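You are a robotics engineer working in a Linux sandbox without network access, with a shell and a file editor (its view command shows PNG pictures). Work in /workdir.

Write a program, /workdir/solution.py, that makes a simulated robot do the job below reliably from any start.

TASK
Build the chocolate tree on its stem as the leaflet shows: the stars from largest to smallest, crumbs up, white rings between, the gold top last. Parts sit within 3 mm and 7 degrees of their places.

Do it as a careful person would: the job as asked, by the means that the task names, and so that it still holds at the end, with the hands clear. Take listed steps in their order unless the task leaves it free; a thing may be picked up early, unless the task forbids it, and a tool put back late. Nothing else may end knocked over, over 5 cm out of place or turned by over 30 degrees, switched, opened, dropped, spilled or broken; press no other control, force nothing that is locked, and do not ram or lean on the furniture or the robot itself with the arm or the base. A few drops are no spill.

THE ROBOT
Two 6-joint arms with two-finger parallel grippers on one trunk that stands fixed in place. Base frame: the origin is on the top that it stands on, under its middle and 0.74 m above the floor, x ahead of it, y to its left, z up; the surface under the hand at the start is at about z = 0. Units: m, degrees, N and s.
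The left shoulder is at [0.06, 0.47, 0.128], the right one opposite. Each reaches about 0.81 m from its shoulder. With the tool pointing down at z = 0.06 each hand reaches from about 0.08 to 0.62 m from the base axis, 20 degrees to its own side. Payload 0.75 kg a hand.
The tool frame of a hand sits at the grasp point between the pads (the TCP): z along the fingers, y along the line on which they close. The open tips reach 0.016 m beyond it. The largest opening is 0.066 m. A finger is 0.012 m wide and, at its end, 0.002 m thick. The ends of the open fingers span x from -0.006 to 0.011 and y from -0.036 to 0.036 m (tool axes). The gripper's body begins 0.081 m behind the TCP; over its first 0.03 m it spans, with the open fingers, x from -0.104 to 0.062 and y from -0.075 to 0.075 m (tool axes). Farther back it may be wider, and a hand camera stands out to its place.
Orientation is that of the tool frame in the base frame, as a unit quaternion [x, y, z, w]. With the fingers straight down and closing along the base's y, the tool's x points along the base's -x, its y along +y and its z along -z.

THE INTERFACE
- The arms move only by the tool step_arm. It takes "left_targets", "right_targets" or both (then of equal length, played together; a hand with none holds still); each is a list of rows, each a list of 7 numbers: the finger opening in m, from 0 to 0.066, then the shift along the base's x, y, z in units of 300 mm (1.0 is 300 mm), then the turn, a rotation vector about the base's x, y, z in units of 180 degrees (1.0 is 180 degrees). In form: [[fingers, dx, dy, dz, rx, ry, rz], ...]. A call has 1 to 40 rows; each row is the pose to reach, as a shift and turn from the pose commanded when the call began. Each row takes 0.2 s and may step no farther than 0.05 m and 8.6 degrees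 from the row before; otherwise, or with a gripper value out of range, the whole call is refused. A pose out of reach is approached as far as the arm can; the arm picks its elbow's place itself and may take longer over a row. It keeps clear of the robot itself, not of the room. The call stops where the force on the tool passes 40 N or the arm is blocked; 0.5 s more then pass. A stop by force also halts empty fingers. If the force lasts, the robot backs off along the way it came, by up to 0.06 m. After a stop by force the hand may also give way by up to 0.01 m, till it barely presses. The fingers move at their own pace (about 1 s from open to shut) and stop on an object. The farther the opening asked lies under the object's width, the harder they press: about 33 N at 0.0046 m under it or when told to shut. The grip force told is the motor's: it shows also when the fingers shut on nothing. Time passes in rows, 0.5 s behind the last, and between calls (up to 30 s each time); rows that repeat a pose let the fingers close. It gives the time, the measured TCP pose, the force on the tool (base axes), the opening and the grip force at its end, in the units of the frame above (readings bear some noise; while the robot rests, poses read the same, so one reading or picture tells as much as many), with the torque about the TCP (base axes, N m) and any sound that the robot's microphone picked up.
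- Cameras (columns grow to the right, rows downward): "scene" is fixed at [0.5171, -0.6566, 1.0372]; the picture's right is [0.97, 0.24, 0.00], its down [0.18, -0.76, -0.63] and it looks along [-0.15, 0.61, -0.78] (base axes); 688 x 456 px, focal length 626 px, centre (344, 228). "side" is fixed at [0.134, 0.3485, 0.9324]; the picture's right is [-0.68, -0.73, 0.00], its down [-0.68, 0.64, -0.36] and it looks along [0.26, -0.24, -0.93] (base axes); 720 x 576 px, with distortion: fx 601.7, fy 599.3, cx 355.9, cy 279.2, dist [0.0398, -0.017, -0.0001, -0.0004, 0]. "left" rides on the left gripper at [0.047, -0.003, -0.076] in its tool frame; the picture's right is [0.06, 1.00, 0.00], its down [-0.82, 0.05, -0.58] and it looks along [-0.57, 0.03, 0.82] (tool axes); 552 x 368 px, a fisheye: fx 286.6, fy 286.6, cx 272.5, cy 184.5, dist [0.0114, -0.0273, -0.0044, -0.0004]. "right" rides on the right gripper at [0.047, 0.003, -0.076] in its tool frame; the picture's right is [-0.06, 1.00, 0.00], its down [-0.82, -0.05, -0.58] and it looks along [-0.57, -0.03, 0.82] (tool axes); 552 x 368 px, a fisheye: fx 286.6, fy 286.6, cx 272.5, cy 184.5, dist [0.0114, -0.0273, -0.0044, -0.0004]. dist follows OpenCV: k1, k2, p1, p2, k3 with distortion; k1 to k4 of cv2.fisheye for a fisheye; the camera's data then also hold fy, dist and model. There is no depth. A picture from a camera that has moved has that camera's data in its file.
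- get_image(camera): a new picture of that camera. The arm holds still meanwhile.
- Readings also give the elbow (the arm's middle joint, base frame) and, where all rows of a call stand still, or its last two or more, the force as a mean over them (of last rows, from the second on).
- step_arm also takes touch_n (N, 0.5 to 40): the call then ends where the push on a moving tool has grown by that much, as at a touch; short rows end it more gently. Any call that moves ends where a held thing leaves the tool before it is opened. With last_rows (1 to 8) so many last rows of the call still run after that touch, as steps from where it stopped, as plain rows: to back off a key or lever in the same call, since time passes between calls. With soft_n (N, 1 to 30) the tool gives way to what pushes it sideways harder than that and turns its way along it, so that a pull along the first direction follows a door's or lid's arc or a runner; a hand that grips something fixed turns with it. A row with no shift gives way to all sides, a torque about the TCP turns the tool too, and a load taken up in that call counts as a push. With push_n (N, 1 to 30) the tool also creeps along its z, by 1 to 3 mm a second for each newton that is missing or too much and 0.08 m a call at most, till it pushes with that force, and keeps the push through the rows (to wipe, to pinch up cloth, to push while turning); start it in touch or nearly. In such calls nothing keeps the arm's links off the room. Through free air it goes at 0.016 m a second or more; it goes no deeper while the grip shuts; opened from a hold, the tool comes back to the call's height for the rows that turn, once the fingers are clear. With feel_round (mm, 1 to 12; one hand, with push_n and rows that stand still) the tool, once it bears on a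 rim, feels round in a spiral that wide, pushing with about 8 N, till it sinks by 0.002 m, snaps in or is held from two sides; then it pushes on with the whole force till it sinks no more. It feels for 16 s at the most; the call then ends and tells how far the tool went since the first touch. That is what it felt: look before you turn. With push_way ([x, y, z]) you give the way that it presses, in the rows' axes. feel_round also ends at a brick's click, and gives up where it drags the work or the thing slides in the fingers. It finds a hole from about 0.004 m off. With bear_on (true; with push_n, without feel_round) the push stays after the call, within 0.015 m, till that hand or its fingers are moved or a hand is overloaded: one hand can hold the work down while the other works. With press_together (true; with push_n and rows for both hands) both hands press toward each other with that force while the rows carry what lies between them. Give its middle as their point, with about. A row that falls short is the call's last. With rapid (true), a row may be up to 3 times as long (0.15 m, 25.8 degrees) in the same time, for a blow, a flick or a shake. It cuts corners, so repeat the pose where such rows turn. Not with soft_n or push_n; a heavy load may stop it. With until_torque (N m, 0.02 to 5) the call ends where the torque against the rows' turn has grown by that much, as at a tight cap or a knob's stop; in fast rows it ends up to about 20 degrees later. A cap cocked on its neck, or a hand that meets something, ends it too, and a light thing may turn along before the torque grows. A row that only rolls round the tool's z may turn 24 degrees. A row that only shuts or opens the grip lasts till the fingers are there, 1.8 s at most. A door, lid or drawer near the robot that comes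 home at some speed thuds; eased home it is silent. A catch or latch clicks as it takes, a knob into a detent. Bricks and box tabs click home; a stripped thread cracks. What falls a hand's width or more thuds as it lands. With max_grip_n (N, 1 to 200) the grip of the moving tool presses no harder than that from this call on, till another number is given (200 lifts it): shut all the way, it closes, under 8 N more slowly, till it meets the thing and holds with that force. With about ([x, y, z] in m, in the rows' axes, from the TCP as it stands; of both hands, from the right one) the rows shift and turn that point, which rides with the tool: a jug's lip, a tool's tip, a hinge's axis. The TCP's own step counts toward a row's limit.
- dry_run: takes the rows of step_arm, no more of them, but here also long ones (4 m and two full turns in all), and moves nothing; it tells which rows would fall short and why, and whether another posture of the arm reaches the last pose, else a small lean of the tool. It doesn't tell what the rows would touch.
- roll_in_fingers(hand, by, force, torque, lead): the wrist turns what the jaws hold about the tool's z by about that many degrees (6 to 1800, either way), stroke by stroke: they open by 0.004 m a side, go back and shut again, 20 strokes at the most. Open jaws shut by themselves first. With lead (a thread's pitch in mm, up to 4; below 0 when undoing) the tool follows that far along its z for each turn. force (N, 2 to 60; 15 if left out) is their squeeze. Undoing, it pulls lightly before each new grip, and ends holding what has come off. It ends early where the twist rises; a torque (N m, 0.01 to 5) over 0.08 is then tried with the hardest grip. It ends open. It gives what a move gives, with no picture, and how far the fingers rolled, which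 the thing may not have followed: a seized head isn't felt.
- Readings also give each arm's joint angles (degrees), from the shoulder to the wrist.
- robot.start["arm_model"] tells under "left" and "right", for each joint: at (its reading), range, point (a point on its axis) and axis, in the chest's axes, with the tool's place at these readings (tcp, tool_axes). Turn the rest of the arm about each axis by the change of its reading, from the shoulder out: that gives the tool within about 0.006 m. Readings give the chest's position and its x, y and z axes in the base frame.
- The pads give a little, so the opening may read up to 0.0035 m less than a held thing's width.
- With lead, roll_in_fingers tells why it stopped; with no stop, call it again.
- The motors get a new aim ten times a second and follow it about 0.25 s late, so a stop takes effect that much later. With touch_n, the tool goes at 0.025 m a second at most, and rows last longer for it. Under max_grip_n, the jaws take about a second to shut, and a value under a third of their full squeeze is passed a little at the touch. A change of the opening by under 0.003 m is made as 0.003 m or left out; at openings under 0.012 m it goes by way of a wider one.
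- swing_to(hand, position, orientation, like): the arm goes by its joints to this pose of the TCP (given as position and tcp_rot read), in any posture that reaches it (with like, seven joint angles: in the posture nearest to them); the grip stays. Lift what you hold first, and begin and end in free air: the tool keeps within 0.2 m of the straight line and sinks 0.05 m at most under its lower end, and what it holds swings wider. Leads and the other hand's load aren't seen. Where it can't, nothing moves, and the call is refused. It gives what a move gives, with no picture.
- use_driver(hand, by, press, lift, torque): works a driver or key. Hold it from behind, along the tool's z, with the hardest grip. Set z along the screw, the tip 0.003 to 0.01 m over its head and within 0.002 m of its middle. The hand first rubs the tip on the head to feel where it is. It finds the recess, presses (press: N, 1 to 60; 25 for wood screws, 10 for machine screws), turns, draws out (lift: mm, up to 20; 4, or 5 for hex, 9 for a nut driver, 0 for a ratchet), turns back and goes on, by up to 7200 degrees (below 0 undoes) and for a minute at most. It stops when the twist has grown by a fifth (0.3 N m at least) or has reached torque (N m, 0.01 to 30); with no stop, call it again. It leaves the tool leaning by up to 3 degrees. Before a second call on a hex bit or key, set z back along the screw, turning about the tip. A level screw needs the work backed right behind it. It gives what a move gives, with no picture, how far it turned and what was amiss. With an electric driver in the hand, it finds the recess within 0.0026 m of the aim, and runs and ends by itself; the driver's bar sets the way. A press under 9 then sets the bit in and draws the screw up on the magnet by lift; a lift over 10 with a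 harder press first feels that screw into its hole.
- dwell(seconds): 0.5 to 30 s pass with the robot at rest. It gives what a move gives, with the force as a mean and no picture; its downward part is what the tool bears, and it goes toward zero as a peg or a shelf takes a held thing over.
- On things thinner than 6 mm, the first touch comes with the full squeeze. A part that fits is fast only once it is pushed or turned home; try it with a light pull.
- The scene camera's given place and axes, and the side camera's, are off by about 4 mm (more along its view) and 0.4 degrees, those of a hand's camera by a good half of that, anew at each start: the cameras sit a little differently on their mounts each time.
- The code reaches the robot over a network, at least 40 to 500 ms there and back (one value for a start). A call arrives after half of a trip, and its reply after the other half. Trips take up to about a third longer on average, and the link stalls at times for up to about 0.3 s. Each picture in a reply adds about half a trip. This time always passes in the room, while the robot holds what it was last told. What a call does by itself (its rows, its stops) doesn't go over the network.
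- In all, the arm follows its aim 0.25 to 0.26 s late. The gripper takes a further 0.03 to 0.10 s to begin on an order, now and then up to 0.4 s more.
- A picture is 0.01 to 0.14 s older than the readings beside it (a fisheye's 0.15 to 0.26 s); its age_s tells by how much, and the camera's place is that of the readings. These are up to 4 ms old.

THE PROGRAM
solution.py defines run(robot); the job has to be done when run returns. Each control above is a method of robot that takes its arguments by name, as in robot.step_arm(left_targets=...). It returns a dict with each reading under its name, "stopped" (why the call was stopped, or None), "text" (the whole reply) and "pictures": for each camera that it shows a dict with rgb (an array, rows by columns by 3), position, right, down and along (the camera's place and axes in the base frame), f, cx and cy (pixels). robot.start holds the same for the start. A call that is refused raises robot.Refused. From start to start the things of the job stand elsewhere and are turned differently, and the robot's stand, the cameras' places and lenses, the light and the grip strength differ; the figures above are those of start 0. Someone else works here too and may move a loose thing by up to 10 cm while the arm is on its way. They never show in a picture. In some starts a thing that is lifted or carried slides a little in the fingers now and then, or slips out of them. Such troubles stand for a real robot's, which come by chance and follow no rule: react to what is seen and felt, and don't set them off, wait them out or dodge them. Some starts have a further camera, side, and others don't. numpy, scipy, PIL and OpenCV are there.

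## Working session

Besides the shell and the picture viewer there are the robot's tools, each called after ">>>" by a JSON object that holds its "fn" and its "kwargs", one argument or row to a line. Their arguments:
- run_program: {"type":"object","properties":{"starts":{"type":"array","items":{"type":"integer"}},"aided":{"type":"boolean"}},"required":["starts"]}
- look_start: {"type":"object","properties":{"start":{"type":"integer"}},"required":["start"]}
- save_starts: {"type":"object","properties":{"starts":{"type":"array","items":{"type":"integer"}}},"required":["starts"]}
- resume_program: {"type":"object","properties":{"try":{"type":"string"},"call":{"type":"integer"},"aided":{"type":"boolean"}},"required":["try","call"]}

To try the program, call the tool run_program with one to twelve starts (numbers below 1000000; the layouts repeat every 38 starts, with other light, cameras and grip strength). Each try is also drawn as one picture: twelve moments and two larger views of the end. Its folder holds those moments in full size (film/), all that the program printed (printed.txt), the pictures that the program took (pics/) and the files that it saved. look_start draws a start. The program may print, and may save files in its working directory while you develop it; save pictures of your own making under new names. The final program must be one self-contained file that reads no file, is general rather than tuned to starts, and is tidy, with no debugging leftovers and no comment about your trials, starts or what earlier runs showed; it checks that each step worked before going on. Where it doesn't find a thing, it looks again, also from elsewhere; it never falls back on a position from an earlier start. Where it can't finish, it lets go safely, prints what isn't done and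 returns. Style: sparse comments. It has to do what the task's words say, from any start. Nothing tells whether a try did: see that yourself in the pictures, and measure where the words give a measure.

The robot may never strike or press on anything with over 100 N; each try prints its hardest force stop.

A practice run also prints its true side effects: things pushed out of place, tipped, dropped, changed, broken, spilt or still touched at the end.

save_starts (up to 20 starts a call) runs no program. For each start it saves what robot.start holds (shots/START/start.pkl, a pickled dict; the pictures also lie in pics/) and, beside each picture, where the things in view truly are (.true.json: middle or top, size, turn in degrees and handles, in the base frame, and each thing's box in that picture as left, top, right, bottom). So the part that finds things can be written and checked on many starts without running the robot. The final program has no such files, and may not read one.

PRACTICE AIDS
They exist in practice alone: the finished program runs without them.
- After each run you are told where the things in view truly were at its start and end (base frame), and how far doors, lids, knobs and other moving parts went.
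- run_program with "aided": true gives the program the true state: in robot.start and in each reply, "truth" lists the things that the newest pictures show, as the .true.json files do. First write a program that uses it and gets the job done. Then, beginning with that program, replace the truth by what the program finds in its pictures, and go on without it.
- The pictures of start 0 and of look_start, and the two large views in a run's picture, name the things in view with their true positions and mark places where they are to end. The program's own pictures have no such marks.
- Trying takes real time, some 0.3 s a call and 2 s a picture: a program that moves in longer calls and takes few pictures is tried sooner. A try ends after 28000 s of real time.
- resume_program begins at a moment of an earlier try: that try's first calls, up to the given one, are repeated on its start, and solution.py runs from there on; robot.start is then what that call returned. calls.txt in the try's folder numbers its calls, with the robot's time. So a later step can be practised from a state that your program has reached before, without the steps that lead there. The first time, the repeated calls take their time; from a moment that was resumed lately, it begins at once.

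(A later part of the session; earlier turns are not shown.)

```bash
cd /workdir; cp solution.py dev/final_037.py; python3 - <<'E'
import ast,re,collections
s=open('solution.py').read()
t=ast.parse(s)
names=set()
for n in ast.walk(t):
    if isinstance(n,(ast.FunctionDef,ast.ClassDef)): names.add(n.name)
    elif isinstance(n,ast.Name) and isinstance(n.ctx,ast.Store): names.add(n.id)
    elif isinstance(n,ast.Attribute) and isinstance(n.ctx,ast.Store): names.add(n.attr)
    elif isinstance(n,ast.alias): names.add((n.asname or n.name).split('.')[0])
    elif isinstance(n,ast.arg): names.add(n.arg)
c=collections.Counter(re.findall(r'[A-Za-z_]\w*',s))
print([n for n in names if c[n]<2])
E
python3 -c "import sys; sys.path.insert(0,'/workdir'); import solution; print('ok')"; sed -n 1290,1497p solution.py
```

```text
['run']
ok

    # ---- on the stem

    def see_tree(self, arm, sigma=spread(3, 3, 2, .07, .07, 1), reach=8):
        """Updates the tree's pose, taken to be upright, and returns the held part's in the tree's frame."""
        view = arm.look()
        part = Thing(arm.held.kind, inv(self.tree.pose) @ view.tool @ arm.held.pose)
        pieces = self.tree.pieces(part)
        fit = view.fit(pieces, upright(self.tree.pose), sigma, reach, arm.load(view))
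        if fit.score > .5:
            self.tree.pose = fit.pose
        elif part.pose[2, 3] > STEM_TIP - .005:
            raise Trouble('the stem is no longer in its place')
        mirrors_the_chocolate = part.kind is TOP and part.pose[2, 3] < STEM_TIP
        if not mirrors_the_chocolate and not self.see_held(arm, view, FIRM, moved(self.tree.pose, pieces)):
            raise Trouble(f'the {part.kind.name} has shifted in the fingers')
        return inv(self.tree.pose) @ arm.tool @ arm.held.pose

    def thread(self, arm, place_turn):
        kind, yaw = arm.held.kind, yaw_of(self.tree.seat()) + place_turn

        def over(height, back=0.0):
            return self.tree.pose @ flat(0, 0, yaw, height) @ shift(x=-back) @ inv(arm.held.pose)

        self.use(arm)
        self.aim = over(self.tree.height())
        self.travel(arm, over(STEM_TIP + .03, .05 + arm.grip.pinch[0]))
        self.see_tree(arm, spread(15, 15, 10, .07, .07, 4), 20)
        arm.move(over(STEM_TIP + .02), pace=.012)
        for attempt in range(7):
            arm.settle(over(STEM_TIP + .008), 3)
            part = self.see_tree(arm)
            if norm(part[:2, 3]) < .0012 + .0002 * attempt and norm(rotvec(turn(z=-yaw) @ part)) < 1.5 * DEG:
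                break
        if norm(part[:2, 3]) > .0025:
            raise Trouble(f'the {kind.name} does not come to rest over the stem')
        self.slide_down(arm)
        self.leave_stem(arm)

    def slide_down(self, arm):
        """Follows the stem down, but not so far aside as to drag the plate along."""
        entry = self.tree.pose
        first, bottom = STEM_TIP - .010, max(self.tree.height() + .0015, lowest(arm.held.pose))
        for height in np.linspace(first, bottom, 2 + int((first - bottom) / .025)):
            straight, seen = (apply(T, np.array([0, 0, height])) for T in (entry, self.tree.pose))
            goal = straight + np.clip(seen - straight, -.003, .003)
            arm.sink(arm.held.pose[:3, 3], goal, .001 if height == bottom else .004)
            part = self.see_tree(arm)
            if part[2, 3] > min(height + .012, STEM_TIP - .003):
                raise Trouble(f'the {arm.held.kind.name} does not go down the stem')

    def leave_stem(self, arm):
        arm.let_go()
        arm.move(shift(z=STEM_TIP + .012 + arm.grip.pinch[2] - apply(arm.tool, FINGERTIP)[2]) @ arm.tool, pace=.012)

    def measure(self, view, parts, part):
        """Finds how a part sits among the other parts on the stem. Returns the share of its outline that shows."""
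        others = moved(self.tree.pose, self.tree.pieces(part, [other for other in parts if other is not part]))
        fits = []
        for angle in np.arange(0, part.kind.period - DEG, 15 * DEG) if part.kind.period else [0]:
            fits.append(view.fit(part.kind.pieces, self.tree.pose @ part.pose @ turn(z=angle),
                                 spread(.5, .5, 2, 1, 1, 6 if part.kind.period else .01), 8, others))
            if fits[0].score > .8:
                break
        fit = max(fits, key=lambda other: other.score)
        if fit.score > .55:
            part.pose = flat(0, 0, yaw_of(inv(self.tree.pose) @ fit.pose), part.pose[2, 3])
        return fit.score

    def see_stack(self, arm, parts):
        self.use(arm)
        arm.jaws = OPEN
        self.travel(arm, arm.watching(self.tree.pose[:3, 3] + (0, 0, .05), arm.bearing(self.tree.pose), 15, CRUISE))
        view = arm.look()
        fit = view.fit(self.tree.pieces(parts[-1], parts[:-1]), self.tree.pose, spread(8, 8, 5, 1, 1, 3), 14,
                       moved(self.tree.pose, parts[-1].pieces()))
        if fit.score < .5:
            raise Trouble('the stem is no longer in its place')
        self.tree.pose = fit.pose
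        bare_ring = self.measure(view, parts[:-1], parts[-2]) if parts[1:] and parts[-2].kind is RING else 0
        there = self.measure(view, parts, parts[-1]) > max(.55, bare_ring)
        for part in parts[:-1]:
            if part.kind.period:
                self.measure(view, parts, part)
        return there

    def inspect(self, arm):
        """Looks whether the next part is on the stem, and if so adds it to the stack."""
        parts = [*self.tree.stack, Thing(ORDER[len(self.tree.stack)][0], self.tree.seat())]
        if self.see_stack(arm, parts):
            self.tree.stack, self.failed, self.tries = parts, [], 0
        return self.tree.stack is parts

    def straighten(self, part, error):
        """Turns a part on the stem back by its error."""
        frame, kind, plans = self.tree.pose @ part.pose, part.kind, []
        grip = kind.grips[0]
        for arm, (rank, tilt) in product(self.arms, enumerate((*grip.tilts, 30))):
            grasp = grasp_of(grip, tilt)
            if lowest(inv(grasp)) < part.pose[2, 3]:
                cost, angle = self.easiest(arm, frame, kind.period, grasp, grip.opening, .07, self.fixed)
                plans.append(Plan(cost + rank, arm, part, grip, grasp, angle))
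        plan = cheapest(plans)
        if not np.isfinite(plan.cost):
            raise Trouble(f'the {kind.name} is out of reach')
        arm = plan.arm
        self.see_stack(arm, self.tree.stack)
        frame = self.tree.pose @ part.pose @ turn(z=plan.pick_turn)
        self.aim = frame @ plan.grasp
        self.travel(arm, shift(z=.05) @ self.aim)
        self.take_hold(plan, frame, moved(self.tree.pose, self.tree.pieces(part, [
            other for other in self.tree.stack if other is not part])))
        arm.held, start = None, arm.tool
        axis = shift(*(start @ inv(plan.grasp))[:3, 3])
        turns = [shift(z=.001) @ axis @ turn(z=-error * share) @ inv(axis) for share in (.25, .5, .75, 1)]
        arm.move(*(T @ start for T in turns), pace=.004)
        self.leave_stem(arm)
        part.pose = part.pose @ turn(z=-error)
        self.see_stack(arm, self.tree.stack)

    # ---- step by step

    def advance(self):
        """Takes the next part a stage further: to the stem, or to a better place on the table."""
        arm = self.holder()
        if arm is None:
            plan = self.plan(self.wanted()[0])
            arm = plan.arm
            if not self.pick(plan):
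                return
            if plan.release is not None:
                return self.put_down(arm, plan.release)
        kind = arm.held.kind
        cost, place_turn = self.onto_stem(arm, kind, arm.grip, inv(arm.held.pose))
        if self.tries >= 2 or not np.isfinite(cost):
            return self.set_aside(arm)
        self.tries += 1
        self.thread(arm, place_turn)
        if not self.inspect(arm):
            raise Trouble(f'the {kind.name} is not in its place on the stem')

    def lift_hands(self):
        for arm in self.arms:
            if arm.jaws == 0 and not arm.holds():
                arm.let_go()
            arm.move(arm.lifted(arm.tool, STEM_TIP + .01), arm.lifted(arm.tool, CRUISE + .025), pace=.012)
            if not arm.holds():
                arm.let_go(OPEN)

    def recover(self):
        """Lifts the hands clear and takes stock."""
        if self.aim is not None:
            self.failed.append(self.aim)
            self.aim = None
        self.lift_hands()
        if not self.oriented:
            return
        self.survey()
        if self.tries and not self.holder() and len(self.loose) < len(self.wanted()):
            self.inspect(min(self.arms, key=lambda arm: apart(shift(*arm.pivots[0]), self.tree.pose)))

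    def build(self):
        """Returns the trouble that ended the work, if any."""
        trouble, steps, straightened = None, [], []
        while steps.count(len(self.tree.stack)) < PATIENCE:
            steps.append(len(self.tree.stack))
            try:
                if trouble:
                    self.recover()
                    trouble = None
                askew = [(part, error) for part, error in self.tree.askew(4 * DEG)
                         if part in self.tree.stack[-2:] and straightened.count(part) < 3]
                if not self.oriented:
                    self.get_bearings()
                elif askew and not self.holder():
                    straightened.append(askew[-1][0])
                    self.straighten(*askew[-1])
                elif len(self.tree.stack) < len(ORDER):
                    self.advance()
                else:
                    break
            except Trouble as error:
                trouble = error
        return trouble

    def withdraw(self):
        """Sets down whatever is held and takes both hands out of the way."""
        for _ in range(3):
            try:
                self.lift_hands()
                if self.holder():
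                    self.set_aside(self.holder())
                for arm in self.arms:
                    self.park(arm)
                return
            except Trouble as trouble:
                print(f'While withdrawing, {trouble}.')


def run(robot):
    builder = Builder(robot)
    trouble = builder.build()
    builder.withdraw()
    left = [kind.name for kind, _ in ORDER[len(builder.tree.stack):]]
    if left:
        print('Not on the stem:', ', '.join(left) + (f' ({trouble}).' if trouble else '.'))
    for part, error in builder.tree.askew(7 * DEG):
        print(f'Not straight: the {part.kind.name} is turned by {error / DEG:.0f} degrees.')
```

>>> {"fn": "run_program", "kwargs": {
  "starts": [258,228,229,230,231,232,233,234,235,236,237,238],
  "aided": false
}}

```text
start 258: the program ran to its end; ended at 1298 s after 564 calls; force stops 0; side effects: none; picture: runs/037_start258/film.png
truly, at the start (base frame, m): chocolate tree stem middle [0.226, 0.04, 0.073], turned -87.0 degrees; largest chocolate star middle [0.155, 0.201, 0.006], turned 15.0 degrees; white chocolate ring middle [0.309, 0.152, 0.006], turned -150.0 degrees; large chocolate star middle [0.173, -0.109, 0.006], turned 178.0 degrees; white chocolate ring middle [0.352, 0.031, 0.006], turned 127.0 degrees; medium chocolate star middle [0.19, 0.34, 0.006], turned 163.0 degrees; white chocolate ring middle [0.311, 0.226, 0.006], turned -98.0 degrees; small chocolate star middle [0.13, -0.221, 0.006], turned 113.0 degrees; white chocolate ring middle [0.228, -0.206, 0.006], turned -120.0 degrees; smallest chocolate star middle [0.299, 0.314, 0.006], turned 85.0 degrees; gold tree top middle [0.248, -0.307, 0.026], turned 139.0 degrees; tree leaflet middle [0.489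, 0.045, 0.133], turned -88.0 degrees; pie dish middle [0.51, -0.48, 0.023], turned -90.0 degrees
truly, at the end (base frame, m): chocolate tree stem middle [0.225, 0.041, 0.073], turned -87.0 degrees; largest chocolate star middle [0.225, 0.041, 0.036], turned -26.0 degrees; white chocolate ring middle [0.225, 0.041, 0.07], turned -139.0 degrees; large chocolate star middle [0.225, 0.04, 0.059], turned -177.0 degrees; white chocolate ring middle [0.225, 0.041, 0.093], turned -140.0 degrees; medium chocolate star middle [0.225, 0.041, 0.081], turned -147.0 degrees; white chocolate ring middle [0.225, 0.041, 0.047], turned -108.0 degrees; small chocolate star middle [0.225, 0.04, 0.104], turned 123.0 degrees; white chocolate ring middle [0.225, 0.041, 0.116], turned -91.0 degrees; smallest chocolate star middle [0.225, 0.041, 0.127], turned 33.0 degrees; gold tree top middle [0.225, 0.04, 0.158], turned -86.0 degrees; pie dish middle [0.51, -0.48, 0.023], turned -90.0 degrees; cereal bowl middle [0.56, 0.56, 0.034], turned -90.0 degrees

start 228: the program ran to its end; ended at 1040 s after 511 calls; force stops 0; side effects: none; picture: runs/037_start228/film.png
truly, at the start (base frame, m): chocolate tree stem middle [0.334, 0.103, 0.073], turned -92.0 degrees; largest chocolate star middle [0.158, 0.239, 0.006], turned -74.0 degrees; white chocolate ring middle [0.467, 0.12, 0.006], turned -78.0 degrees; large chocolate star middle [0.165, 0.055, 0.006], turned 155.0 degrees; white chocolate ring middle [0.488, -0.016, 0.006], turned -180.0 degrees; medium chocolate star middle [0.305, 0.243, 0.006], turned -95.0 degrees; white chocolate ring middle [0.442, 0.26, 0.006], turned -66.0 degrees; small chocolate star middle [0.257, -0.141, 0.006],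 turned -74.0 degrees; white chocolate ring middle [0.467, -0.108, 0.006], turned -70.0 degrees; smallest chocolate star middle [0.32, 0.352, 0.006], turned -52.0 degrees; gold tree top middle [0.33, -0.125, 0.026], turned -111.0 degrees; tree leaflet middle [0.655, 0.187, 0.133], turned -90.0 degrees
truly, at the end (base frame, m): chocolate tree stem middle [0.333, 0.103, 0.073], turned -92.0 degrees; largest chocolate star middle [0.333, 0.103, 0.036], turned -29.0 degrees; white chocolate ring middle [0.333, 0.104, 0.07], turned -92.0 degrees; large chocolate star middle [0.333, 0.104, 0.059], turned 178.0 degrees; white chocolate ring middle [0.333, 0.104, 0.116], turned 170.0 degrees; medium chocolate star middle [0.334, 0.104, 0.081], turned -92.0 degrees; white chocolate ring middle [0.333, 0.104, 0.047], turned -97.0 degrees; small chocolate star middle [0.333, 0.103, 0.104], turned 58.0 degrees; white chocolate ring middle [0.333, 0.104, 0.093], turned -22.0 degrees; smallest chocolate star middle [0.333, 0.104, 0.127], turned -32.0 degrees; gold tree top middle [0.333, 0.104, 0.158], turned -91.0 degrees

start 229: the program ran to its end; ended at 1104 s after 550 calls; force stops 0; side effects: none; picture: runs/037_start229/film.png
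truly, at the start (base frame, m): chocolate tree stem middle [0.337, 0.15, 0.073], turned -98.0 degrees; largest chocolate star middle [0.248, 0.311, 0.006], turned -90.0 degrees; white chocolate ring middle [0.332, 0.263, 0.006], turned -107.0 degrees; large chocolate star middle [0.196, -0.012, 0.006], turned -68.0 degrees; white chocolate ring middle [0.437, 0.022, 0.006], turned -54.0 degrees; medium chocolate star middle [0.239, 0.445, 0.006], turned -87.0 degrees; white chocolate ring middle [0.36, 0.341, 0.006], turned 68.0 degrees; small chocolate star middle [0.184, -0.144, 0.006], turned 89.0 degrees; white chocolate ring middle [0.425, -0.042, 0.006], turned -85.0 degrees; smallest chocolate star middle [0.497, 0.321, 0.006], turned -9.0 degrees; gold tree top middle [0.478, -0.069, 0.026], turned -168.0 degrees; tree leaflet middle [0.661, 0.229, 0.133], turned -89.0 degrees
truly, at the end (base frame, m): chocolate tree stem middle [0.337, 0.15, 0.073], turned -98.0 degrees; largest chocolate star middle [0.337, 0.15, 0.036], turned -98.0 degrees; white chocolate ring middle [0.337, 0.15, 0.07], turned 174.0 degrees; large chocolate star middle [0.338, 0.15, 0.059], turned -7.0 degrees; white chocolate ring middle [0.337, 0.15, 0.093], turned -40.0 degrees; medium chocolate star middle [0.337, 0.15, 0.081], turned 144.0 degrees; white chocolate ring middle [0.337, 0.15, 0.047], turned 48.0 degrees; small chocolate star middle [0.337, 0.15, 0.104], turned 114.0 degrees; white chocolate ring middle [0.337, 0.15, 0.116], turned -81.0 degrees; smallest chocolate star middle [0.337, 0.15, 0.127], turned 81.0 degrees; gold tree top middle [0.337, 0.15, 0.158], turned -98.0 degrees

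start 230: the program ran to its end; ended at 933 s after 440 calls; force stops 0; side effects: none; picture: runs/037_start230/film.png
truly, at the start (base frame, m): chocolate tree stem middle [0.16, -0.004, 0.073], turned -79.0 degrees; largest chocolate star middle [0.131, 0.156, 0.006], turned -85.0 degrees; white chocolate ring middle [0.244, 0.151, 0.006], turned -95.0 degrees; large chocolate star middle [0.184, -0.165, 0.006], turned -70.0 degrees; white chocolate ring middle [0.311, -0.047, 0.006], turned -109.0 degrees; medium chocolate star middle [0.165, 0.301, 0.006], turned -43.0 degrees; white chocolate ring middle [0.302, 0.084, 0.006], turned 11.0 degrees; small chocolate star middle [0.192, -0.288, 0.006], turned -62.0 degrees; white chocolate ring middle [0.278, -0.243, 0.006], turned -67.0 degrees; smallest chocolate star middle [0.306, 0.275, 0.006], turned -79.0 degrees; gold tree top middle [0.301, -0.305, 0.026], turned -63.0 degrees; tree leaflet middle [0.463, -0.024, 0.133], turned -85.0 degrees
truly, at the end (base frame, m): chocolate tree stem middle [0.16, -0.004, 0.073], turned -79.0 degrees; largest chocolate star middle [0.159, -0.003, 0.036], turned -79.0 degrees; white chocolate ring middle [0.16, -0.004, 0.047], turned -98.0 degrees; large chocolate star middle [0.159, -0.004, 0.059], turned -49.0 degrees; white chocolate ring middle [0.16, -0.004, 0.07], turned -129.0 degrees; medium chocolate star middle [0.16, -0.004, 0.081], turned -140.0 degrees; white chocolate ring middle [0.159, -0.004, 0.116], turned 50.0 degrees; small chocolate star middle [0.16, -0.003, 0.104], turned 11.0 degrees; white chocolate ring middle [0.159, -0.004, 0.093], turned -85.0 degrees; smallest chocolate star middle [0.16, -0.003, 0.127],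 turned -139.0 degrees; gold tree top middle [0.159, -0.004, 0.158], turned -80.0 degrees; cereal bowl middle [0.56, 0.51, 0.034], turned -90.0 degrees; pie dish middle [0.51, -0.53, 0.023], turned -90.0 degrees; tree leaflet middle [0.463, -0.024, 0.133], turned -85.0 degrees

start 231: the program ran to its end; ended at 854 s after 446 calls; force stops 0; side effects: none; picture: runs/037_start231/film.png
truly, at the start (base frame, m): chocolate tree stem middle [0.219, -0.019, 0.073], turned -99.0 degrees; largest chocolate star middle [0.239, 0.133, 0.006], turned -94.0 degrees; white chocolate ring middle [0.344, 0.134, 0.006], turned 146.0 degrees; large chocolate star middle [0.236, -0.179, 0.006], turned -91.0 degrees; white chocolate ring middle [0.351, -0.067, 0.006], turned -64.0 degrees; medium chocolate star middle [0.161, 0.297, 0.006], turned -80.0 degrees; white chocolate ring middle [0.325, 0.205, 0.006], turned -107.0 degrees; small chocolate star middle [0.103, -0.314, 0.006], turned -65.0 degrees; white chocolate ring middle [0.378, -0.187, 0.006], turned -111.0 degrees; smallest chocolate star middle [0.279, 0.337, 0.006], turned -92.0 degrees; gold tree top middle [0.303, -0.31, 0.026], turned -110.0 degrees; tree leaflet middle [0.494, 0.07, 0.133], turned -87.0 degrees
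truly, at the end (base frame, m): chocolate tree stem middle [0.218, -0.02, 0.073], turned -99.0 degrees; largest chocolate star middle [0.218, -0.02, 0.036], turned -158.0 degrees; white chocolate ring middle [0.218, -0.02, 0.116], turned 108.0 degrees; large chocolate star middle [0.218, -0.02, 0.059], turned -69.0 degrees; white chocolate ring middle [0.218, -0.02, 0.047], turned -105.0 degrees; medium chocolate star middle [0.218, -0.02, 0.081], turned -39.0 degrees; white chocolate ring middle [0.218, -0.02, 0.093], turned -124.0 degrees; small chocolate star middle [0.218, -0.02, 0.104], turned -9.0 degrees; white chocolate ring middle [0.218, -0.02, 0.07], turned -129.0 degrees; smallest chocolate star middle [0.218, -0.02, 0.127], turned -100.0 degrees; gold tree top middle [0.218, -0.02, 0.158], turned -99.0 degrees

start 232: the program ran to its end; ended at 945 s after 483 calls; force stops 0; side effects: none; picture: runs/037_start232/film.png
truly, at the start (base frame, m): chocolate tree stem middle [0.261, -0.062, 0.073], turned -98.0 degrees; largest chocolate star middle [0.17, 0.103, 0.006], turned -89.0 degrees; white chocolate ring middle [0.399, -0.045, 0.006], turned -99.0 degrees; large chocolate star middle [0.231, -0.224, 0.006], turned -53.0 degrees; white chocolate ring middle [0.389, -0.195, 0.006], turned -97.0 degrees; medium chocolate star middle [0.3, 0.155, 0.006], turned -84.0 degrees; white chocolate ring middle [0.384, 0.166, 0.006], turned -55.0 degrees; small chocolate star middle [0.235, -0.369, 0.006], turned -63.0 degrees; white chocolate ring middle [0.379, -0.268, 0.006], turned -64.0 degrees; smallest chocolate star middle [0.414, 0.258, 0.006], turned -160.0 degrees; gold tree top middle [0.338, -0.354, 0.026],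 turned 166.0 degrees; tree leaflet middle [0.584, -0.167, 0.133], turned -77.0 degrees
truly, at the end (base frame, m): chocolate tree stem middle [0.262, -0.06, 0.073], turned -98.0 degrees; largest chocolate star middle [0.262, -0.06, 0.036], turned -97.0 degrees; white chocolate ring middle [0.262, -0.061, 0.093], turned -176.0 degrees; large chocolate star middle [0.262, -0.061, 0.059], turned -68.0 degrees; white chocolate ring middle [0.262, -0.061, 0.047], turned -71.0 degrees; medium chocolate star middle [0.262, -0.061, 0.081], turned -158.0 degrees; white chocolate ring middle [0.261, -0.061, 0.116], turned -93.0 degrees; small chocolate star middle [0.262, -0.061, 0.104], turned -7.0 degrees; white chocolate ring middle [0.262, -0.061, 0.07], turned -42.0 degrees; smallest chocolate star middle [0.262, -0.061, 0.127], turned 142.0 degrees; gold tree top middle [0.262, -0.06, 0.158], turned -97.0 degrees; tree leaflet middle [0.584, -0.167, 0.133], turned -77.0 degrees

start 233: the program ran to its end; ended at 1258 s after 531 calls; force stops 0; side effects: none; picture: runs/037_start233/film.png
truly, at the start (base frame, m): chocolate tree stem middle [0.34, 0.046, 0.073], turned -89.0 degrees; largest chocolate star middle [0.25, 0.2, 0.006], turned -87.0 degrees; white chocolate ring middle [0.494, 0.045, 0.006], turned -100.0 degrees; large chocolate star middle [0.184, -0.073, 0.006], turned -84.0 degrees; white chocolate ring middle [0.334, -0.102, 0.006], turned -120.0 degrees; medium chocolate star middle [0.167, 0.354, 0.006], turned -34.0 degrees; white chocolate ring middle [0.357, 0.208, 0.006], turned 144.0 degrees; small chocolate star middle [0.281, -0.227, 0.006], turned -49.0 degrees; white chocolate ring middle [0.469,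 -0.056, 0.006], turned -63.0 degrees; smallest chocolate star middle [0.452, 0.379, 0.006], turned 23.0 degrees; gold tree top middle [0.443, -0.151, 0.026], turned -178.0 degrees; tree leaflet middle [0.631, -0.045, 0.133], turned -89.0 degrees; pie dish middle [0.61, -0.48, 0.023], turned -90.0 degrees
truly, at the end (base frame, m): chocolate tree stem middle [0.34, 0.046, 0.073], turned -89.0 degrees; largest chocolate star middle [0.34, 0.046, 0.036], turned -91.0 degrees; white chocolate ring middle [0.34, 0.047, 0.093], turned -127.0 degrees; large chocolate star middle [0.34, 0.047, 0.059], turned -58.0 degrees; white chocolate ring middle [0.34, 0.047, 0.07], turned -90.0 degrees; medium chocolate star middle [0.34, 0.046, 0.081], turned 91.0 degrees; small chocolate star middle [0.34, 0.047, 0.104], turned 1.0 degrees; white chocolate ring middle [0.34, 0.046, 0.116], turned -32.0 degrees; smallest chocolate star middle [0.34, 0.046, 0.127], turned -89.0 degrees; gold tree top middle [0.34, 0.046, 0.158], turned -89.0 degrees

start 234: the program ran to its end; ended at 1007 s after 515 calls; force stops 0; side effects: none; picture: runs/037_start234/film.png
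truly, at the start (base frame, m): chocolate tree stem middle [0.237, 0.098, 0.073], turned -83.0 degrees; largest chocolate star middle [0.209, 0.262, 0.006], turned -91.0 degrees; white chocolate ring middle [0.405, 0.203, 0.006], turned 15.0 degrees; large chocolate star middle [0.197, -0.065, 0.006], turned -70.0 degrees; white chocolate ring middle [0.296, -0.023, 0.006], turned -114.0 degrees; medium chocolate star middle [0.213, 0.405, 0.006], turned -74.0 degrees; white chocolate ring middle [0.39, 0.262, 0.006], turned -121.0 degrees; small chocolate star middle [0.172, -0.209, 0.006], turned 161.0 degrees; white chocolate ring middle [0.305, -0.078, 0.006], turned -95.0 degrees; smallest chocolate star middle [0.325, 0.417, 0.006], turned -126.0 degrees; gold tree top middle [0.445, -0.12, 0.026], turned 104.0 degrees; tree leaflet middle [0.611, 0.099, 0.133], turned -91.0 degrees
truly, at the end (base frame, m): chocolate tree stem middle [0.237, 0.098, 0.073], turned -83.0 degrees; largest chocolate star middle [0.237, 0.098, 0.036], turned -142.0 degrees; white chocolate ring middle [0.237, 0.098, 0.047], turned -12.0 degrees; large chocolate star middle [0.237, 0.098, 0.059], turned -53.0 degrees; white chocolate ring middle [0.237, 0.098, 0.093], turned -97.0 degrees; medium chocolate star middle [0.237, 0.098, 0.081], turned -23.0 degrees; white chocolate ring middle [0.237, 0.098, 0.07], turned -139.0 degrees; small chocolate star middle [0.237, 0.098, 0.104], turned -173.0 degrees; white chocolate ring middle [0.237, 0.098, 0.116], turned -73.0 degrees; smallest chocolate star middle [0.237, 0.098, 0.127], turned 157.0 degrees; gold tree top middle [0.237, 0.098, 0.158], turned 97.0 degrees; pie dish middle [0.56, -0.43, 0.023], turned -90.0 degrees

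start 235: the program ran to its end; ended at 1234 s after 563 calls; force stops 0; side effects: none; picture: runs/037_start235/film.png
truly, at the start (base frame, m): chocolate tree stem middle [0.308, -0.062, 0.073], turned -82.0 degrees; largest chocolate star middle [0.182, 0.103, 0.006], turned -91.0 degrees; white chocolate ring middle [0.313, 0.12, 0.006], turned 19.0 degrees; large chocolate star middle [0.223, -0.215, 0.006], turned -66.0 degrees; white chocolate ring middle [0.337, -0.177, 0.006], turned -114.0 degrees; medium chocolate star middle [0.167, 0.249, 0.006], turned -36.0 degrees; white chocolate ring middle [0.405, 0.168, 0.006], turned -98.0 degrees; small chocolate star middle [0.171, -0.367, 0.006], turned -17.0 degrees; white chocolate ring middle [0.353, -0.286, 0.006], turned 59.0 degrees; smallest chocolate star middle [0.345, 0.243, 0.006], turned -27.0 degrees; gold tree top middle [0.345, -0.358, 0.026], turned -78.0 degrees; tree leaflet middle [0.565, -0.017, 0.133], turned -94.0 degrees
truly, at the end (base frame, m): chocolate tree stem middle [0.308, -0.063, 0.073], turned -82.0 degrees; largest chocolate star middle [0.308, -0.063, 0.036], turned -81.0 degrees; white chocolate ring middle [0.307, -0.063, 0.093], turned -18.0 degrees; large chocolate star middle [0.307, -0.062, 0.059], turned -52.0 degrees; white chocolate ring middle [0.307, -0.063, 0.07], turned -37.0 degrees; medium chocolate star middle [0.307, -0.062, 0.081], turned -83.0 degrees; white chocolate ring middle [0.307, -0.063, 0.116], turned -165.0 degrees; small chocolate star middle [0.307, -0.063, 0.104], turned 68.0 degrees; white chocolate ring middle [0.308, -0.063, 0.047], turned 41.0 degrees; smallest chocolate star middle [0.307, -0.063, 0.127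], turned -142.0 degrees; gold tree top middle [0.308, -0.062, 0.158], turned -82.0 degrees

start 236: the program ran to its end; ended at 1415 s after 620 calls; force stops 0; side effects: none; picture: runs/037_start236/film.png
truly, at the start (base frame, m): chocolate tree stem middle [0.3, 0.04, 0.073], turned -90.0 degrees; largest chocolate star middle [0.152, 0.081, 0.006], turned -89.0 degrees; white chocolate ring middle [0.294, 0.167, 0.006], turned -64.0 degrees; large chocolate star middle [0.241, -0.107, 0.006], turned -36.0 degrees; white chocolate ring middle [0.388, -0.076, 0.006], turned -114.0 degrees; medium chocolate star middle [0.174, 0.24, 0.006], turned 90.0 degrees; white chocolate ring middle [0.372, 0.271, 0.006], turned -101.0 degrees; small chocolate star middle [0.258, -0.297, 0.006], turned -67.0 degrees; white chocolate ring middle [0.356, -0.153, 0.006], turned -100.0 degrees; smallest chocolate star middle [0.42, 0.347, 0.006], turned -10.0 degrees; gold tree top middle [0.441, -0.167, 0.026], turned 16.0 degrees; tree leaflet middle [0.553, 0.085, 0.133], turned -87.0 degrees
truly, at the end (base frame, m): chocolate tree stem middle [0.351, 0.048, 0.073], turned -89.0 degrees; largest chocolate star middle [0.351, 0.049, 0.036], turned -30.0 degrees; white chocolate ring middle [0.351, 0.049, 0.047], turned -69.0 degrees; large chocolate star middle [0.351, 0.049, 0.059], turned 1.0 degrees; white chocolate ring middle [0.351, 0.049, 0.093], turned -119.0 degrees; medium chocolate star middle [0.351, 0.049, 0.081], turned 151.0 degrees; white chocolate ring middle [0.351, 0.049, 0.07], turned -111.0 degrees; small chocolate star middle [0.351, 0.049, 0.104], turned 1.0 degrees; white chocolate ring middle [0.351, 0.049, 0.116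], turned -68.0 degrees; smallest chocolate star middle [0.351, 0.049, 0.127], turned 31.0 degrees; gold tree top middle [0.351, 0.048, 0.158], turned 91.0 degrees

start 237: the program ran to its end; ended at 1057 s after 496 calls; force stops 0; side effects: none; picture: runs/037_start237/film.png
truly, at the start (base frame, m): chocolate tree stem middle [0.267, -0.008, 0.073], turned -91.0 degrees; largest chocolate star middle [0.189, 0.136, 0.006], turned -92.0 degrees; white chocolate ring middle [0.374, 0.025, 0.006], turned -57.0 degrees; large chocolate star middle [0.203, -0.154, 0.006], turned -100.0 degrees; white chocolate ring middle [0.333, -0.118, 0.006], turned -100.0 degrees; medium chocolate star middle [0.214, 0.264, 0.006], turned -76.0 degrees; white chocolate ring middle [0.308, 0.12, 0.006], turned -98.0 degrees; small chocolate star middle [0.098, -0.301, 0.006], turned -23.0 degrees; white chocolate ring middle [0.368, -0.197, 0.006], turned -110.0 degrees; smallest chocolate star middle [0.334, 0.316, 0.006], turned -30.0 degrees; gold tree top middle [0.372, -0.259, 0.026], turned 161.0 degrees; tree leaflet middle [0.532, 0.1, 0.133], turned -89.0 degrees
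truly, at the end (base frame, m): chocolate tree stem middle [0.267, -0.008, 0.073], turned -91.0 degrees; largest chocolate star middle [0.267, -0.009, 0.036], turned -91.0 degrees; white chocolate ring middle [0.267, -0.009, 0.093], turned -89.0 degrees; large chocolate star middle [0.267, -0.009, 0.059], turned -122.0 degrees; white chocolate ring middle [0.267, -0.009, 0.07], turned -112.0 degrees; medium chocolate star middle [0.267, -0.009, 0.081], turned -92.0 degrees; white chocolate ring middle [0.267, -0.009, 0.116], turned -111.0 degrees; small chocolate star middle [0.267, -0.009, 0.104], turned -61.0 degrees; white chocolate ring middle [0.268, -0.008, 0.047], turned -99.0 degrees; smallest chocolate star middle [0.267, -0.009, 0.127], turned -91.0 degrees; gold tree top middle [0.267, -0.008, 0.158], turned -91.0 degrees

start 238: the program ran to its end; ended at 1085 s after 493 calls; force stops 0; side effects: none; picture: runs/037_start238/film.png
truly, at the start (base frame, m): chocolate tree stem middle [0.277, 0.132, 0.073], turned -86.0 degrees; largest chocolate star middle [0.231, 0.28, 0.006], turned 97.0 degrees; white chocolate ring middle [0.333, 0.232, 0.006], turned -90.0 degrees; large chocolate star middle [0.208, -0.038, 0.006], turned -46.0 degrees; white chocolate ring middle [0.407, 0.14, 0.006], turned 24.0 degrees; medium chocolate star middle [0.254, 0.41, 0.006], turned -82.0 degrees; white chocolate ring middle [0.386, 0.209, 0.006], turned 43.0 degrees; small chocolate star middle [0.209, -0.18, 0.006], turned 111.0 degrees; white chocolate ring middle [0.354, -0.073, 0.006], turned -87.0 degrees; smallest chocolate star middle [0.377, 0.399, 0.006], turned -69.0 degrees; gold tree top middle [0.324, -0.014, 0.026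], turned -103.0 degrees; tree leaflet middle [0.579, 0.149, 0.133], turned -84.0 degrees
truly, at the end (base frame, m): chocolate tree stem middle [0.277, 0.132, 0.073], turned -86.0 degrees; largest chocolate star middle [0.277, 0.132, 0.036], turned 35.0 degrees; white chocolate ring middle [0.277, 0.132, 0.093], turned -77.0 degrees; large chocolate star middle [0.277, 0.132, 0.059], turned -56.0 degrees; medium chocolate star middle [0.277, 0.132, 0.081], turned -146.0 degrees; white chocolate ring middle [0.277, 0.132, 0.07], turned 17.0 degrees; small chocolate star middle [0.277, 0.132, 0.104], turned 123.0 degrees; white chocolate ring middle [0.277, 0.132, 0.116], turned 45.0 degrees; smallest chocolate star middle [0.277, 0.132, 0.127], turned -27.0 degrees; gold tree top middle [0.277, 0.131, 0.158], turned -87.0 degrees
```

```bash
cd /workdir; for s in 258 228 229 230 231 232 233 234 235 236 237 238; do echo "== $s"; cat runs/037_start$s/printed.txt; done; ls runs/037_start236; cat dev/fin.py; cat dev/why.py; python3 - <<'E'
D={258:(-87,-26,-177,-147,123,33,-86),228:(-92,-29,178,-92,58,-32,-91),229:(-98,-98,-7,144,114,81,-98),230:(-79,-79,-49,-140,11,-139,-80),231:(-99,-158,-69,-39,-9,-100,-99),232:(-98,-97,-68,-158,-7,142,-97),233:(-89,-91,-58,91,1,-89,-89),234:(-83,-142,-53,-23,-173,157,97),235:(-82,-81,-52,-83,68,-142,-82),236:(-89,-30,1,151,1,31,91),237:(-91,-91,-122,-92,-61,-91,-91),238:(-86,35,-56,-146,123,-27,-87)}
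for k,(s,*a) in D.items():
    e=[((y-s-o+p/2)%p)-p/2 for y,o,p in zip(a,(0,30,0,30,0,0),(60,)*5+(180,))]
    print(k,e)
E
```

```text
== 258
== 228
== 229
== 230
== 231
== 232
== 233
== 234
== 235
== 236
== 237
== 238
calls.txt
film
film.png
pics
printed.txt
solution.py
"""For final-build runs: the views after each star went on, and the times of surveys."""
import sys,glob,json,cv2,numpy as np
rows=[]
for d in sorted(glob.glob(f'/workdir/runs/{sys.argv[1]}_start*')):
    calls=[l.split() for l in open(d+'/calls.txt') if l.split() and l.split()[0].isdigit()]
    imgs=[(int(c[0]),float(c[1])) for c in calls if c[3]=='get_image']
    files=sorted((f for f in glob.glob(d+'/pics/*.png') if not f.split('/')[-1].startswith('000_')),key=lambda f:int(f.split('/')[-1].split('_')[0]))
    J=[json.load(open(f[:-3]+'json')) for f in files]
    def hit(j):
        r=np.array(j['along'])*np.cos(.262)-np.array(j['down'])*np.sin(.262); p=np.array(j['position']); return (p+r*(.05-p[2])/r[2])[:2],p[2],j['along'][2]
    h0,z0,a0=hit(J[-1])
    Z=[j['position'][2] for j in J]
    sel=[k for k in range(20,len(J)) if .265<Z[k]<.325 and Z[k-1]<Z[k]-.01 and Z[k-1]<Z[k-2]-.001 and Z[k-2]<Z[k-3]+.004 and Z[k-3]<.33 and imgs[k][1]-imgs[k-1][1]<25]
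    high=[k for k,j in enumerate(J) if j['position'][2]>.35 and imgs[k][1]>190]
    surveys=[imgs[k] for k in high if k-1 not in high]
    print(d[-12:],'pics',len(files),len(imgs),'stack views',len(sel),'surveys at',surveys)
    row=[]
    for k in sel[:10:2]:
        im=cv2.imread(files[k]); x,y=276,122; r=78
        im=cv2.resize(im[y-r:y+r,x-r:x+r],(200,200),interpolation=cv2.INTER_CUBIC); im=np.uint8(255*(im/255.)**.6)
        cv2.putText(im,d.split('start')[1]+' %d'%imgs[k][0],(2,14),0,.5,(0,255,255),1); row.append(im)
    while len(row)<5: row.append(row[0]*0)
    rows.append(np.hstack(row))
while len(rows)%2: rows.append(rows[0]*0)
h=len(rows)//2
cv2.imwrite('v.jpg',np.hstack([np.vstack(rows[:h]),np.vstack(rows[h:])]),[1,92])
"""The hand pictures just before each survey of final-build runs."""
import sys,glob,json,cv2,numpy as np
rows=[]; W=330
for d in sorted(glob.glob(f'/workdir/runs/{sys.argv[1]}_start*')):
    calls=[l.split() for l in open(d+'/calls.txt') if l.split() and l.split()[0].isdigit()]
    imgs=[(int(c[0]),float(c[1])) for c in calls if c[3]=='get_image']
    files=sorted((f for f in glob.glob(d+'/pics/*.png') if not f.split('/')[-1].startswith('000_')),key=lambda f:int(f.split('/')[-1].split('_')[0]))
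    Z=[json.load(open(f[:-3]+'json'))['position'][2] for f in files]
    high=[k for k,z in enumerate(Z) if z>.35 and imgs[k][1]>190]
    for k in high:
        if k-1 in high: continue
        e=k
        while e in high: e+=1
        row=[]
        for j in [k-4,k-3,k-2,k-1,k,min(e,len(Z)-1)]:
            im=cv2.resize(cv2.imread(files[j]),(W,W*2//3),interpolation=cv2.INTER_AREA); im=np.uint8(255*(im/255.)**.75)
            cv2.putText(im,f'{d.split("start")[1]} c{imgs[j][0]} {imgs[j][1]:.0f}s {files[j].split("_")[-1][0]}',(2,14),0,.5,(0,255,255),1,cv2.LINE_AA); row.append(im)
        rows.append(np.hstack(row))
print(len(rows)); cv2.imwrite('v.jpg',np.vstack(rows),[1,88])
258 [1.0, 0.0, 0.0, 0.0, 0.0, 1.0]
228 [3.0, 0.0, 0.0, 0.0, 0.0, 1.0]
229 [0.0, 1.0, 2.0, 2.0, -1.0, 0.0]
230 [0.0, 0.0, -1.0, 0.0, 0.0, -1.0]
231 [1.0, 0.0, 0.0, 0.0, -1.0, 0.0]
232 [1.0, 0.0, 0.0, 1.0, 0.0, 1.0]
233 [-2.0, 1.0, 0.0, 0.0, 0.0, 0.0]
234 [1.0, 0.0, 0.0, 0.0, 0.0, 0.0]
235 [1.0, 0.0, -1.0, 0.0, 0.0, 0.0]
236 [-1.0, 0.0, 0.0, 0.0, 0.0, 0.0]
237 [0.0, -1.0, -1.0, 0.0, 0.0, 0.0]
238 [1.0, 0.0, 0.0, -1.0, -1.0, -1.0]
```

```bash
cd /workdir/dev; python3 fin.py 037
```

```text
037_start228 pics 130 130 stack views 11 surveys at []
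037_start229 pics 140 140 stack views 11 surveys at [(169, 364.7)]
037_start230 pics 116 116 stack views 10 surveys at []
037_start231 pics 120 120 stack views 11 surveys at []
037_start232 pics 126 126 stack views 11 surveys at []
037_start233 pics 135 135 stack views 10 surveys at []
037_start234 pics 132 132 stack views 11 surveys at []
037_start235 pics 142 142 stack views 10 surveys at [(87, 243.1)]
037_start236 pics 161 161 stack views 10 surveys at [(72, 194.9)]
037_start237 pics 134 134 stack views 11 surveys at []
037_start238 pics 129 129 stack views 11 surveys at []
037_start258 pics 146 146 stack views 10 surveys at [(78, 241.9), (428, 976.6), (471, 1077.9)]
```

View /workdir/dev/v.jpg

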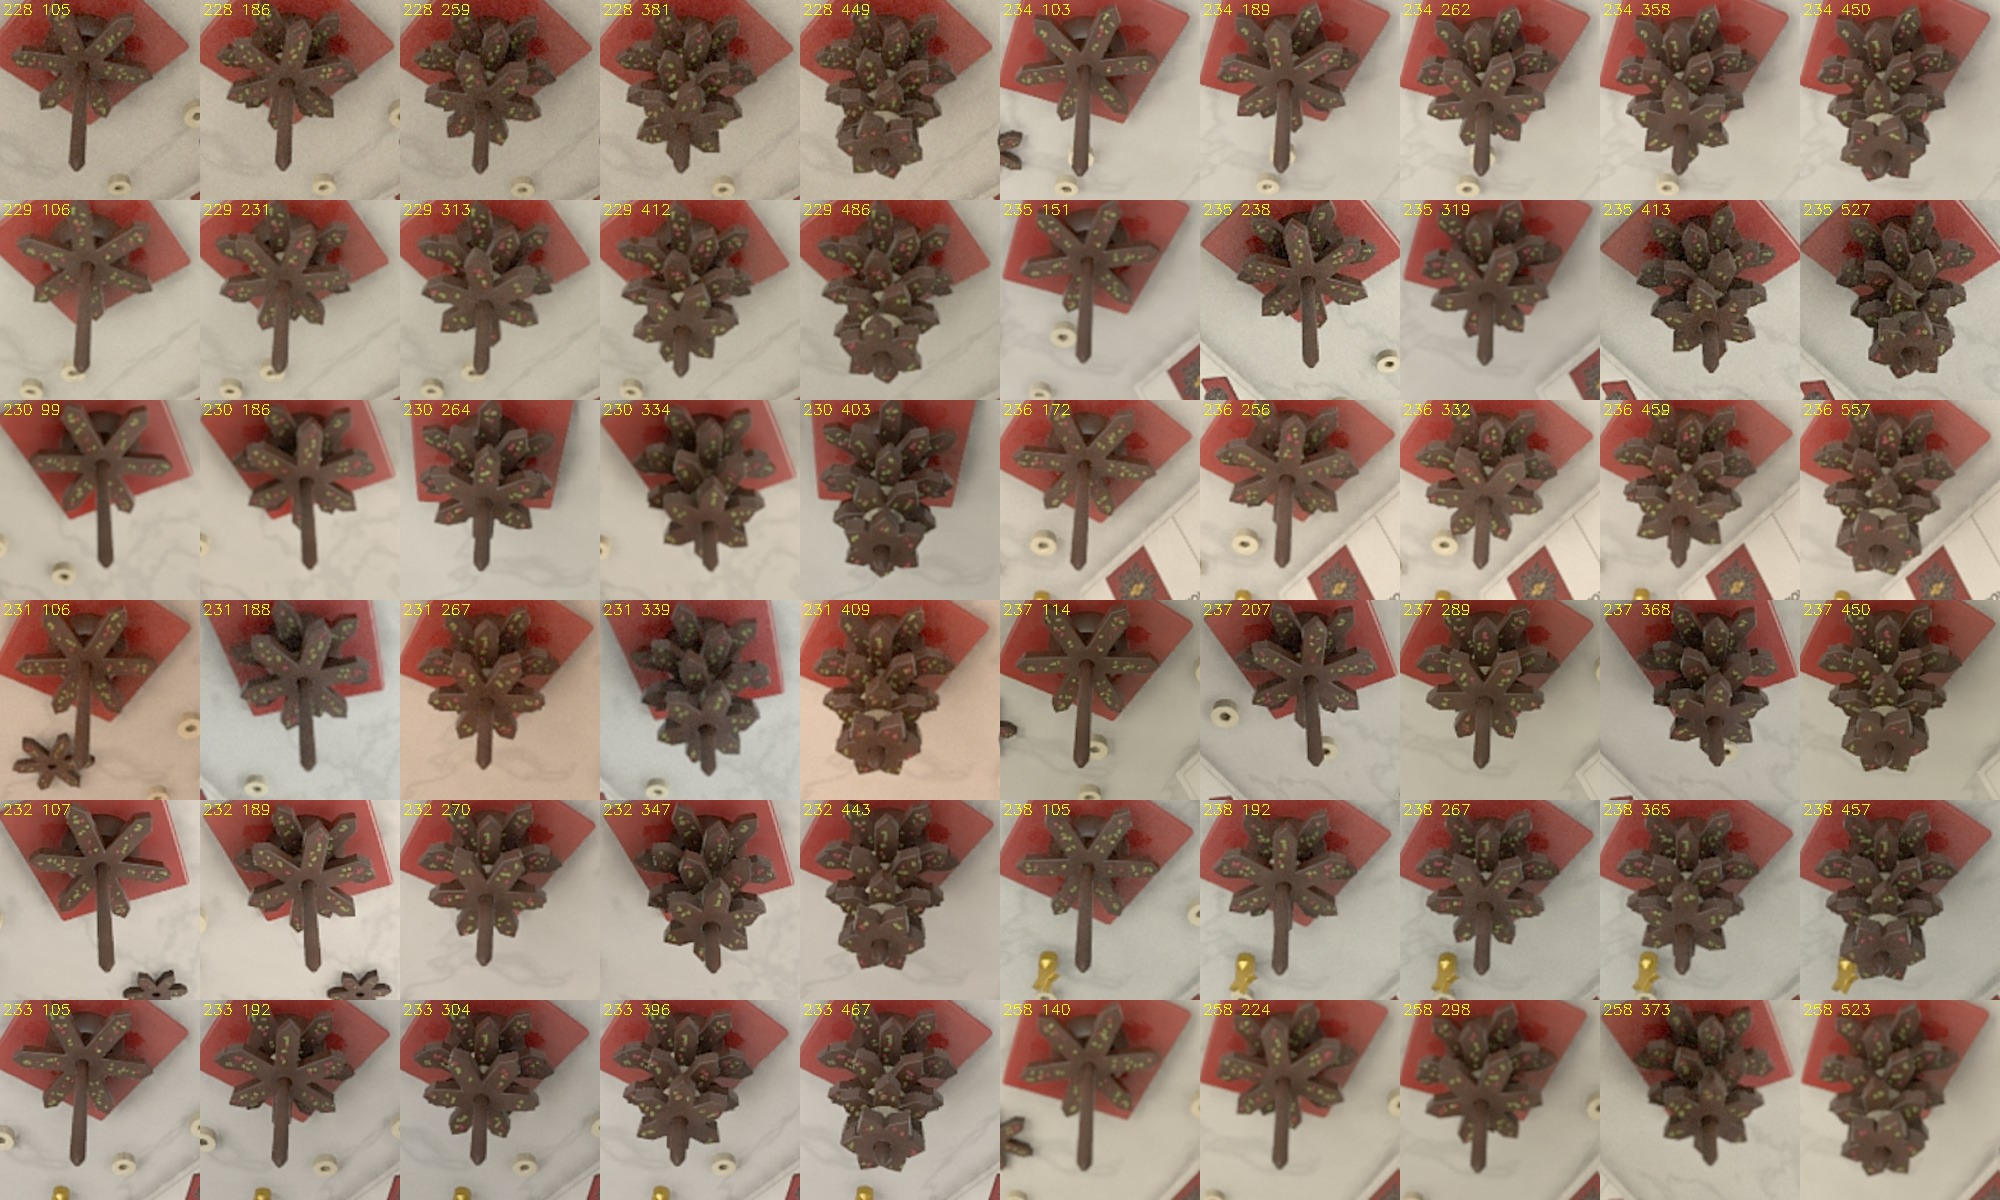

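View /workdir/runs/037_start236/film.png

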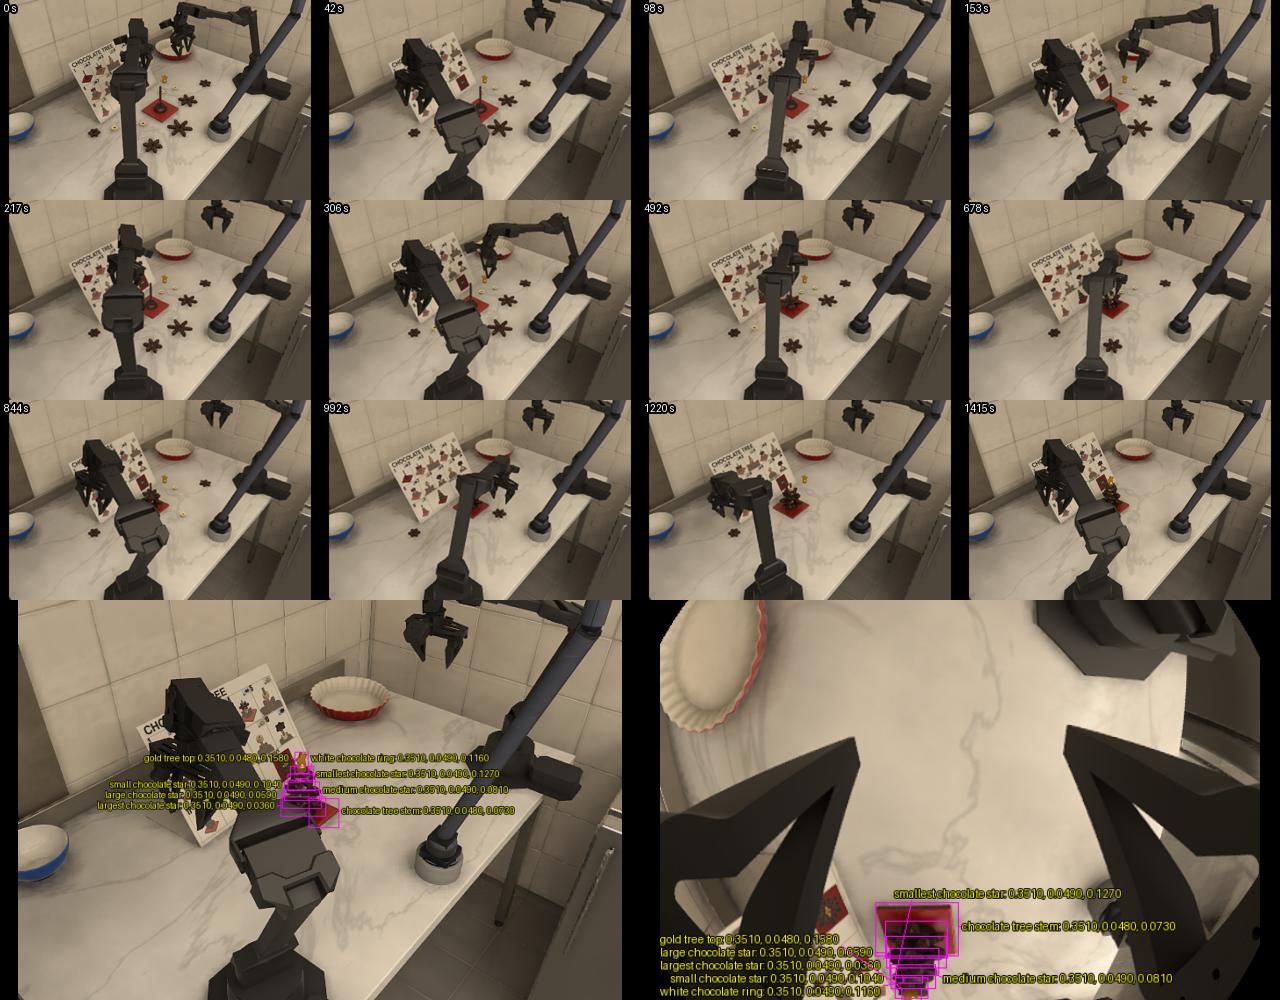

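```bash
cd /workdir/dev; python3 why.py 037; sed -n 55,76p ../runs/037_start236/calls.txt | cut -c1-160
```

```text
6
55 149.3 s step_arm
56 152.7 s step_arm
57 153.0 s get_image
58 158.2 s step_arm
59 161.7 s step_arm
60 162.0 s get_image
61 166.9 s step_arm
62 170.5 s step_arm
63 170.8 s get_image
64 179.0 s step_arm
65 181.8 s step_arm
66 182.1 s get_image
67 185.2 s step_arm
68 188.2 s step_arm
69 188.5 s get_image
70 191.4 s step_arm
71 194.6 s step_arm
72 194.9 s get_image
73 197.4 s step_arm
74 201.2 s step_arm
75 201.5 s get_image
76 206.0 s step_arm
```

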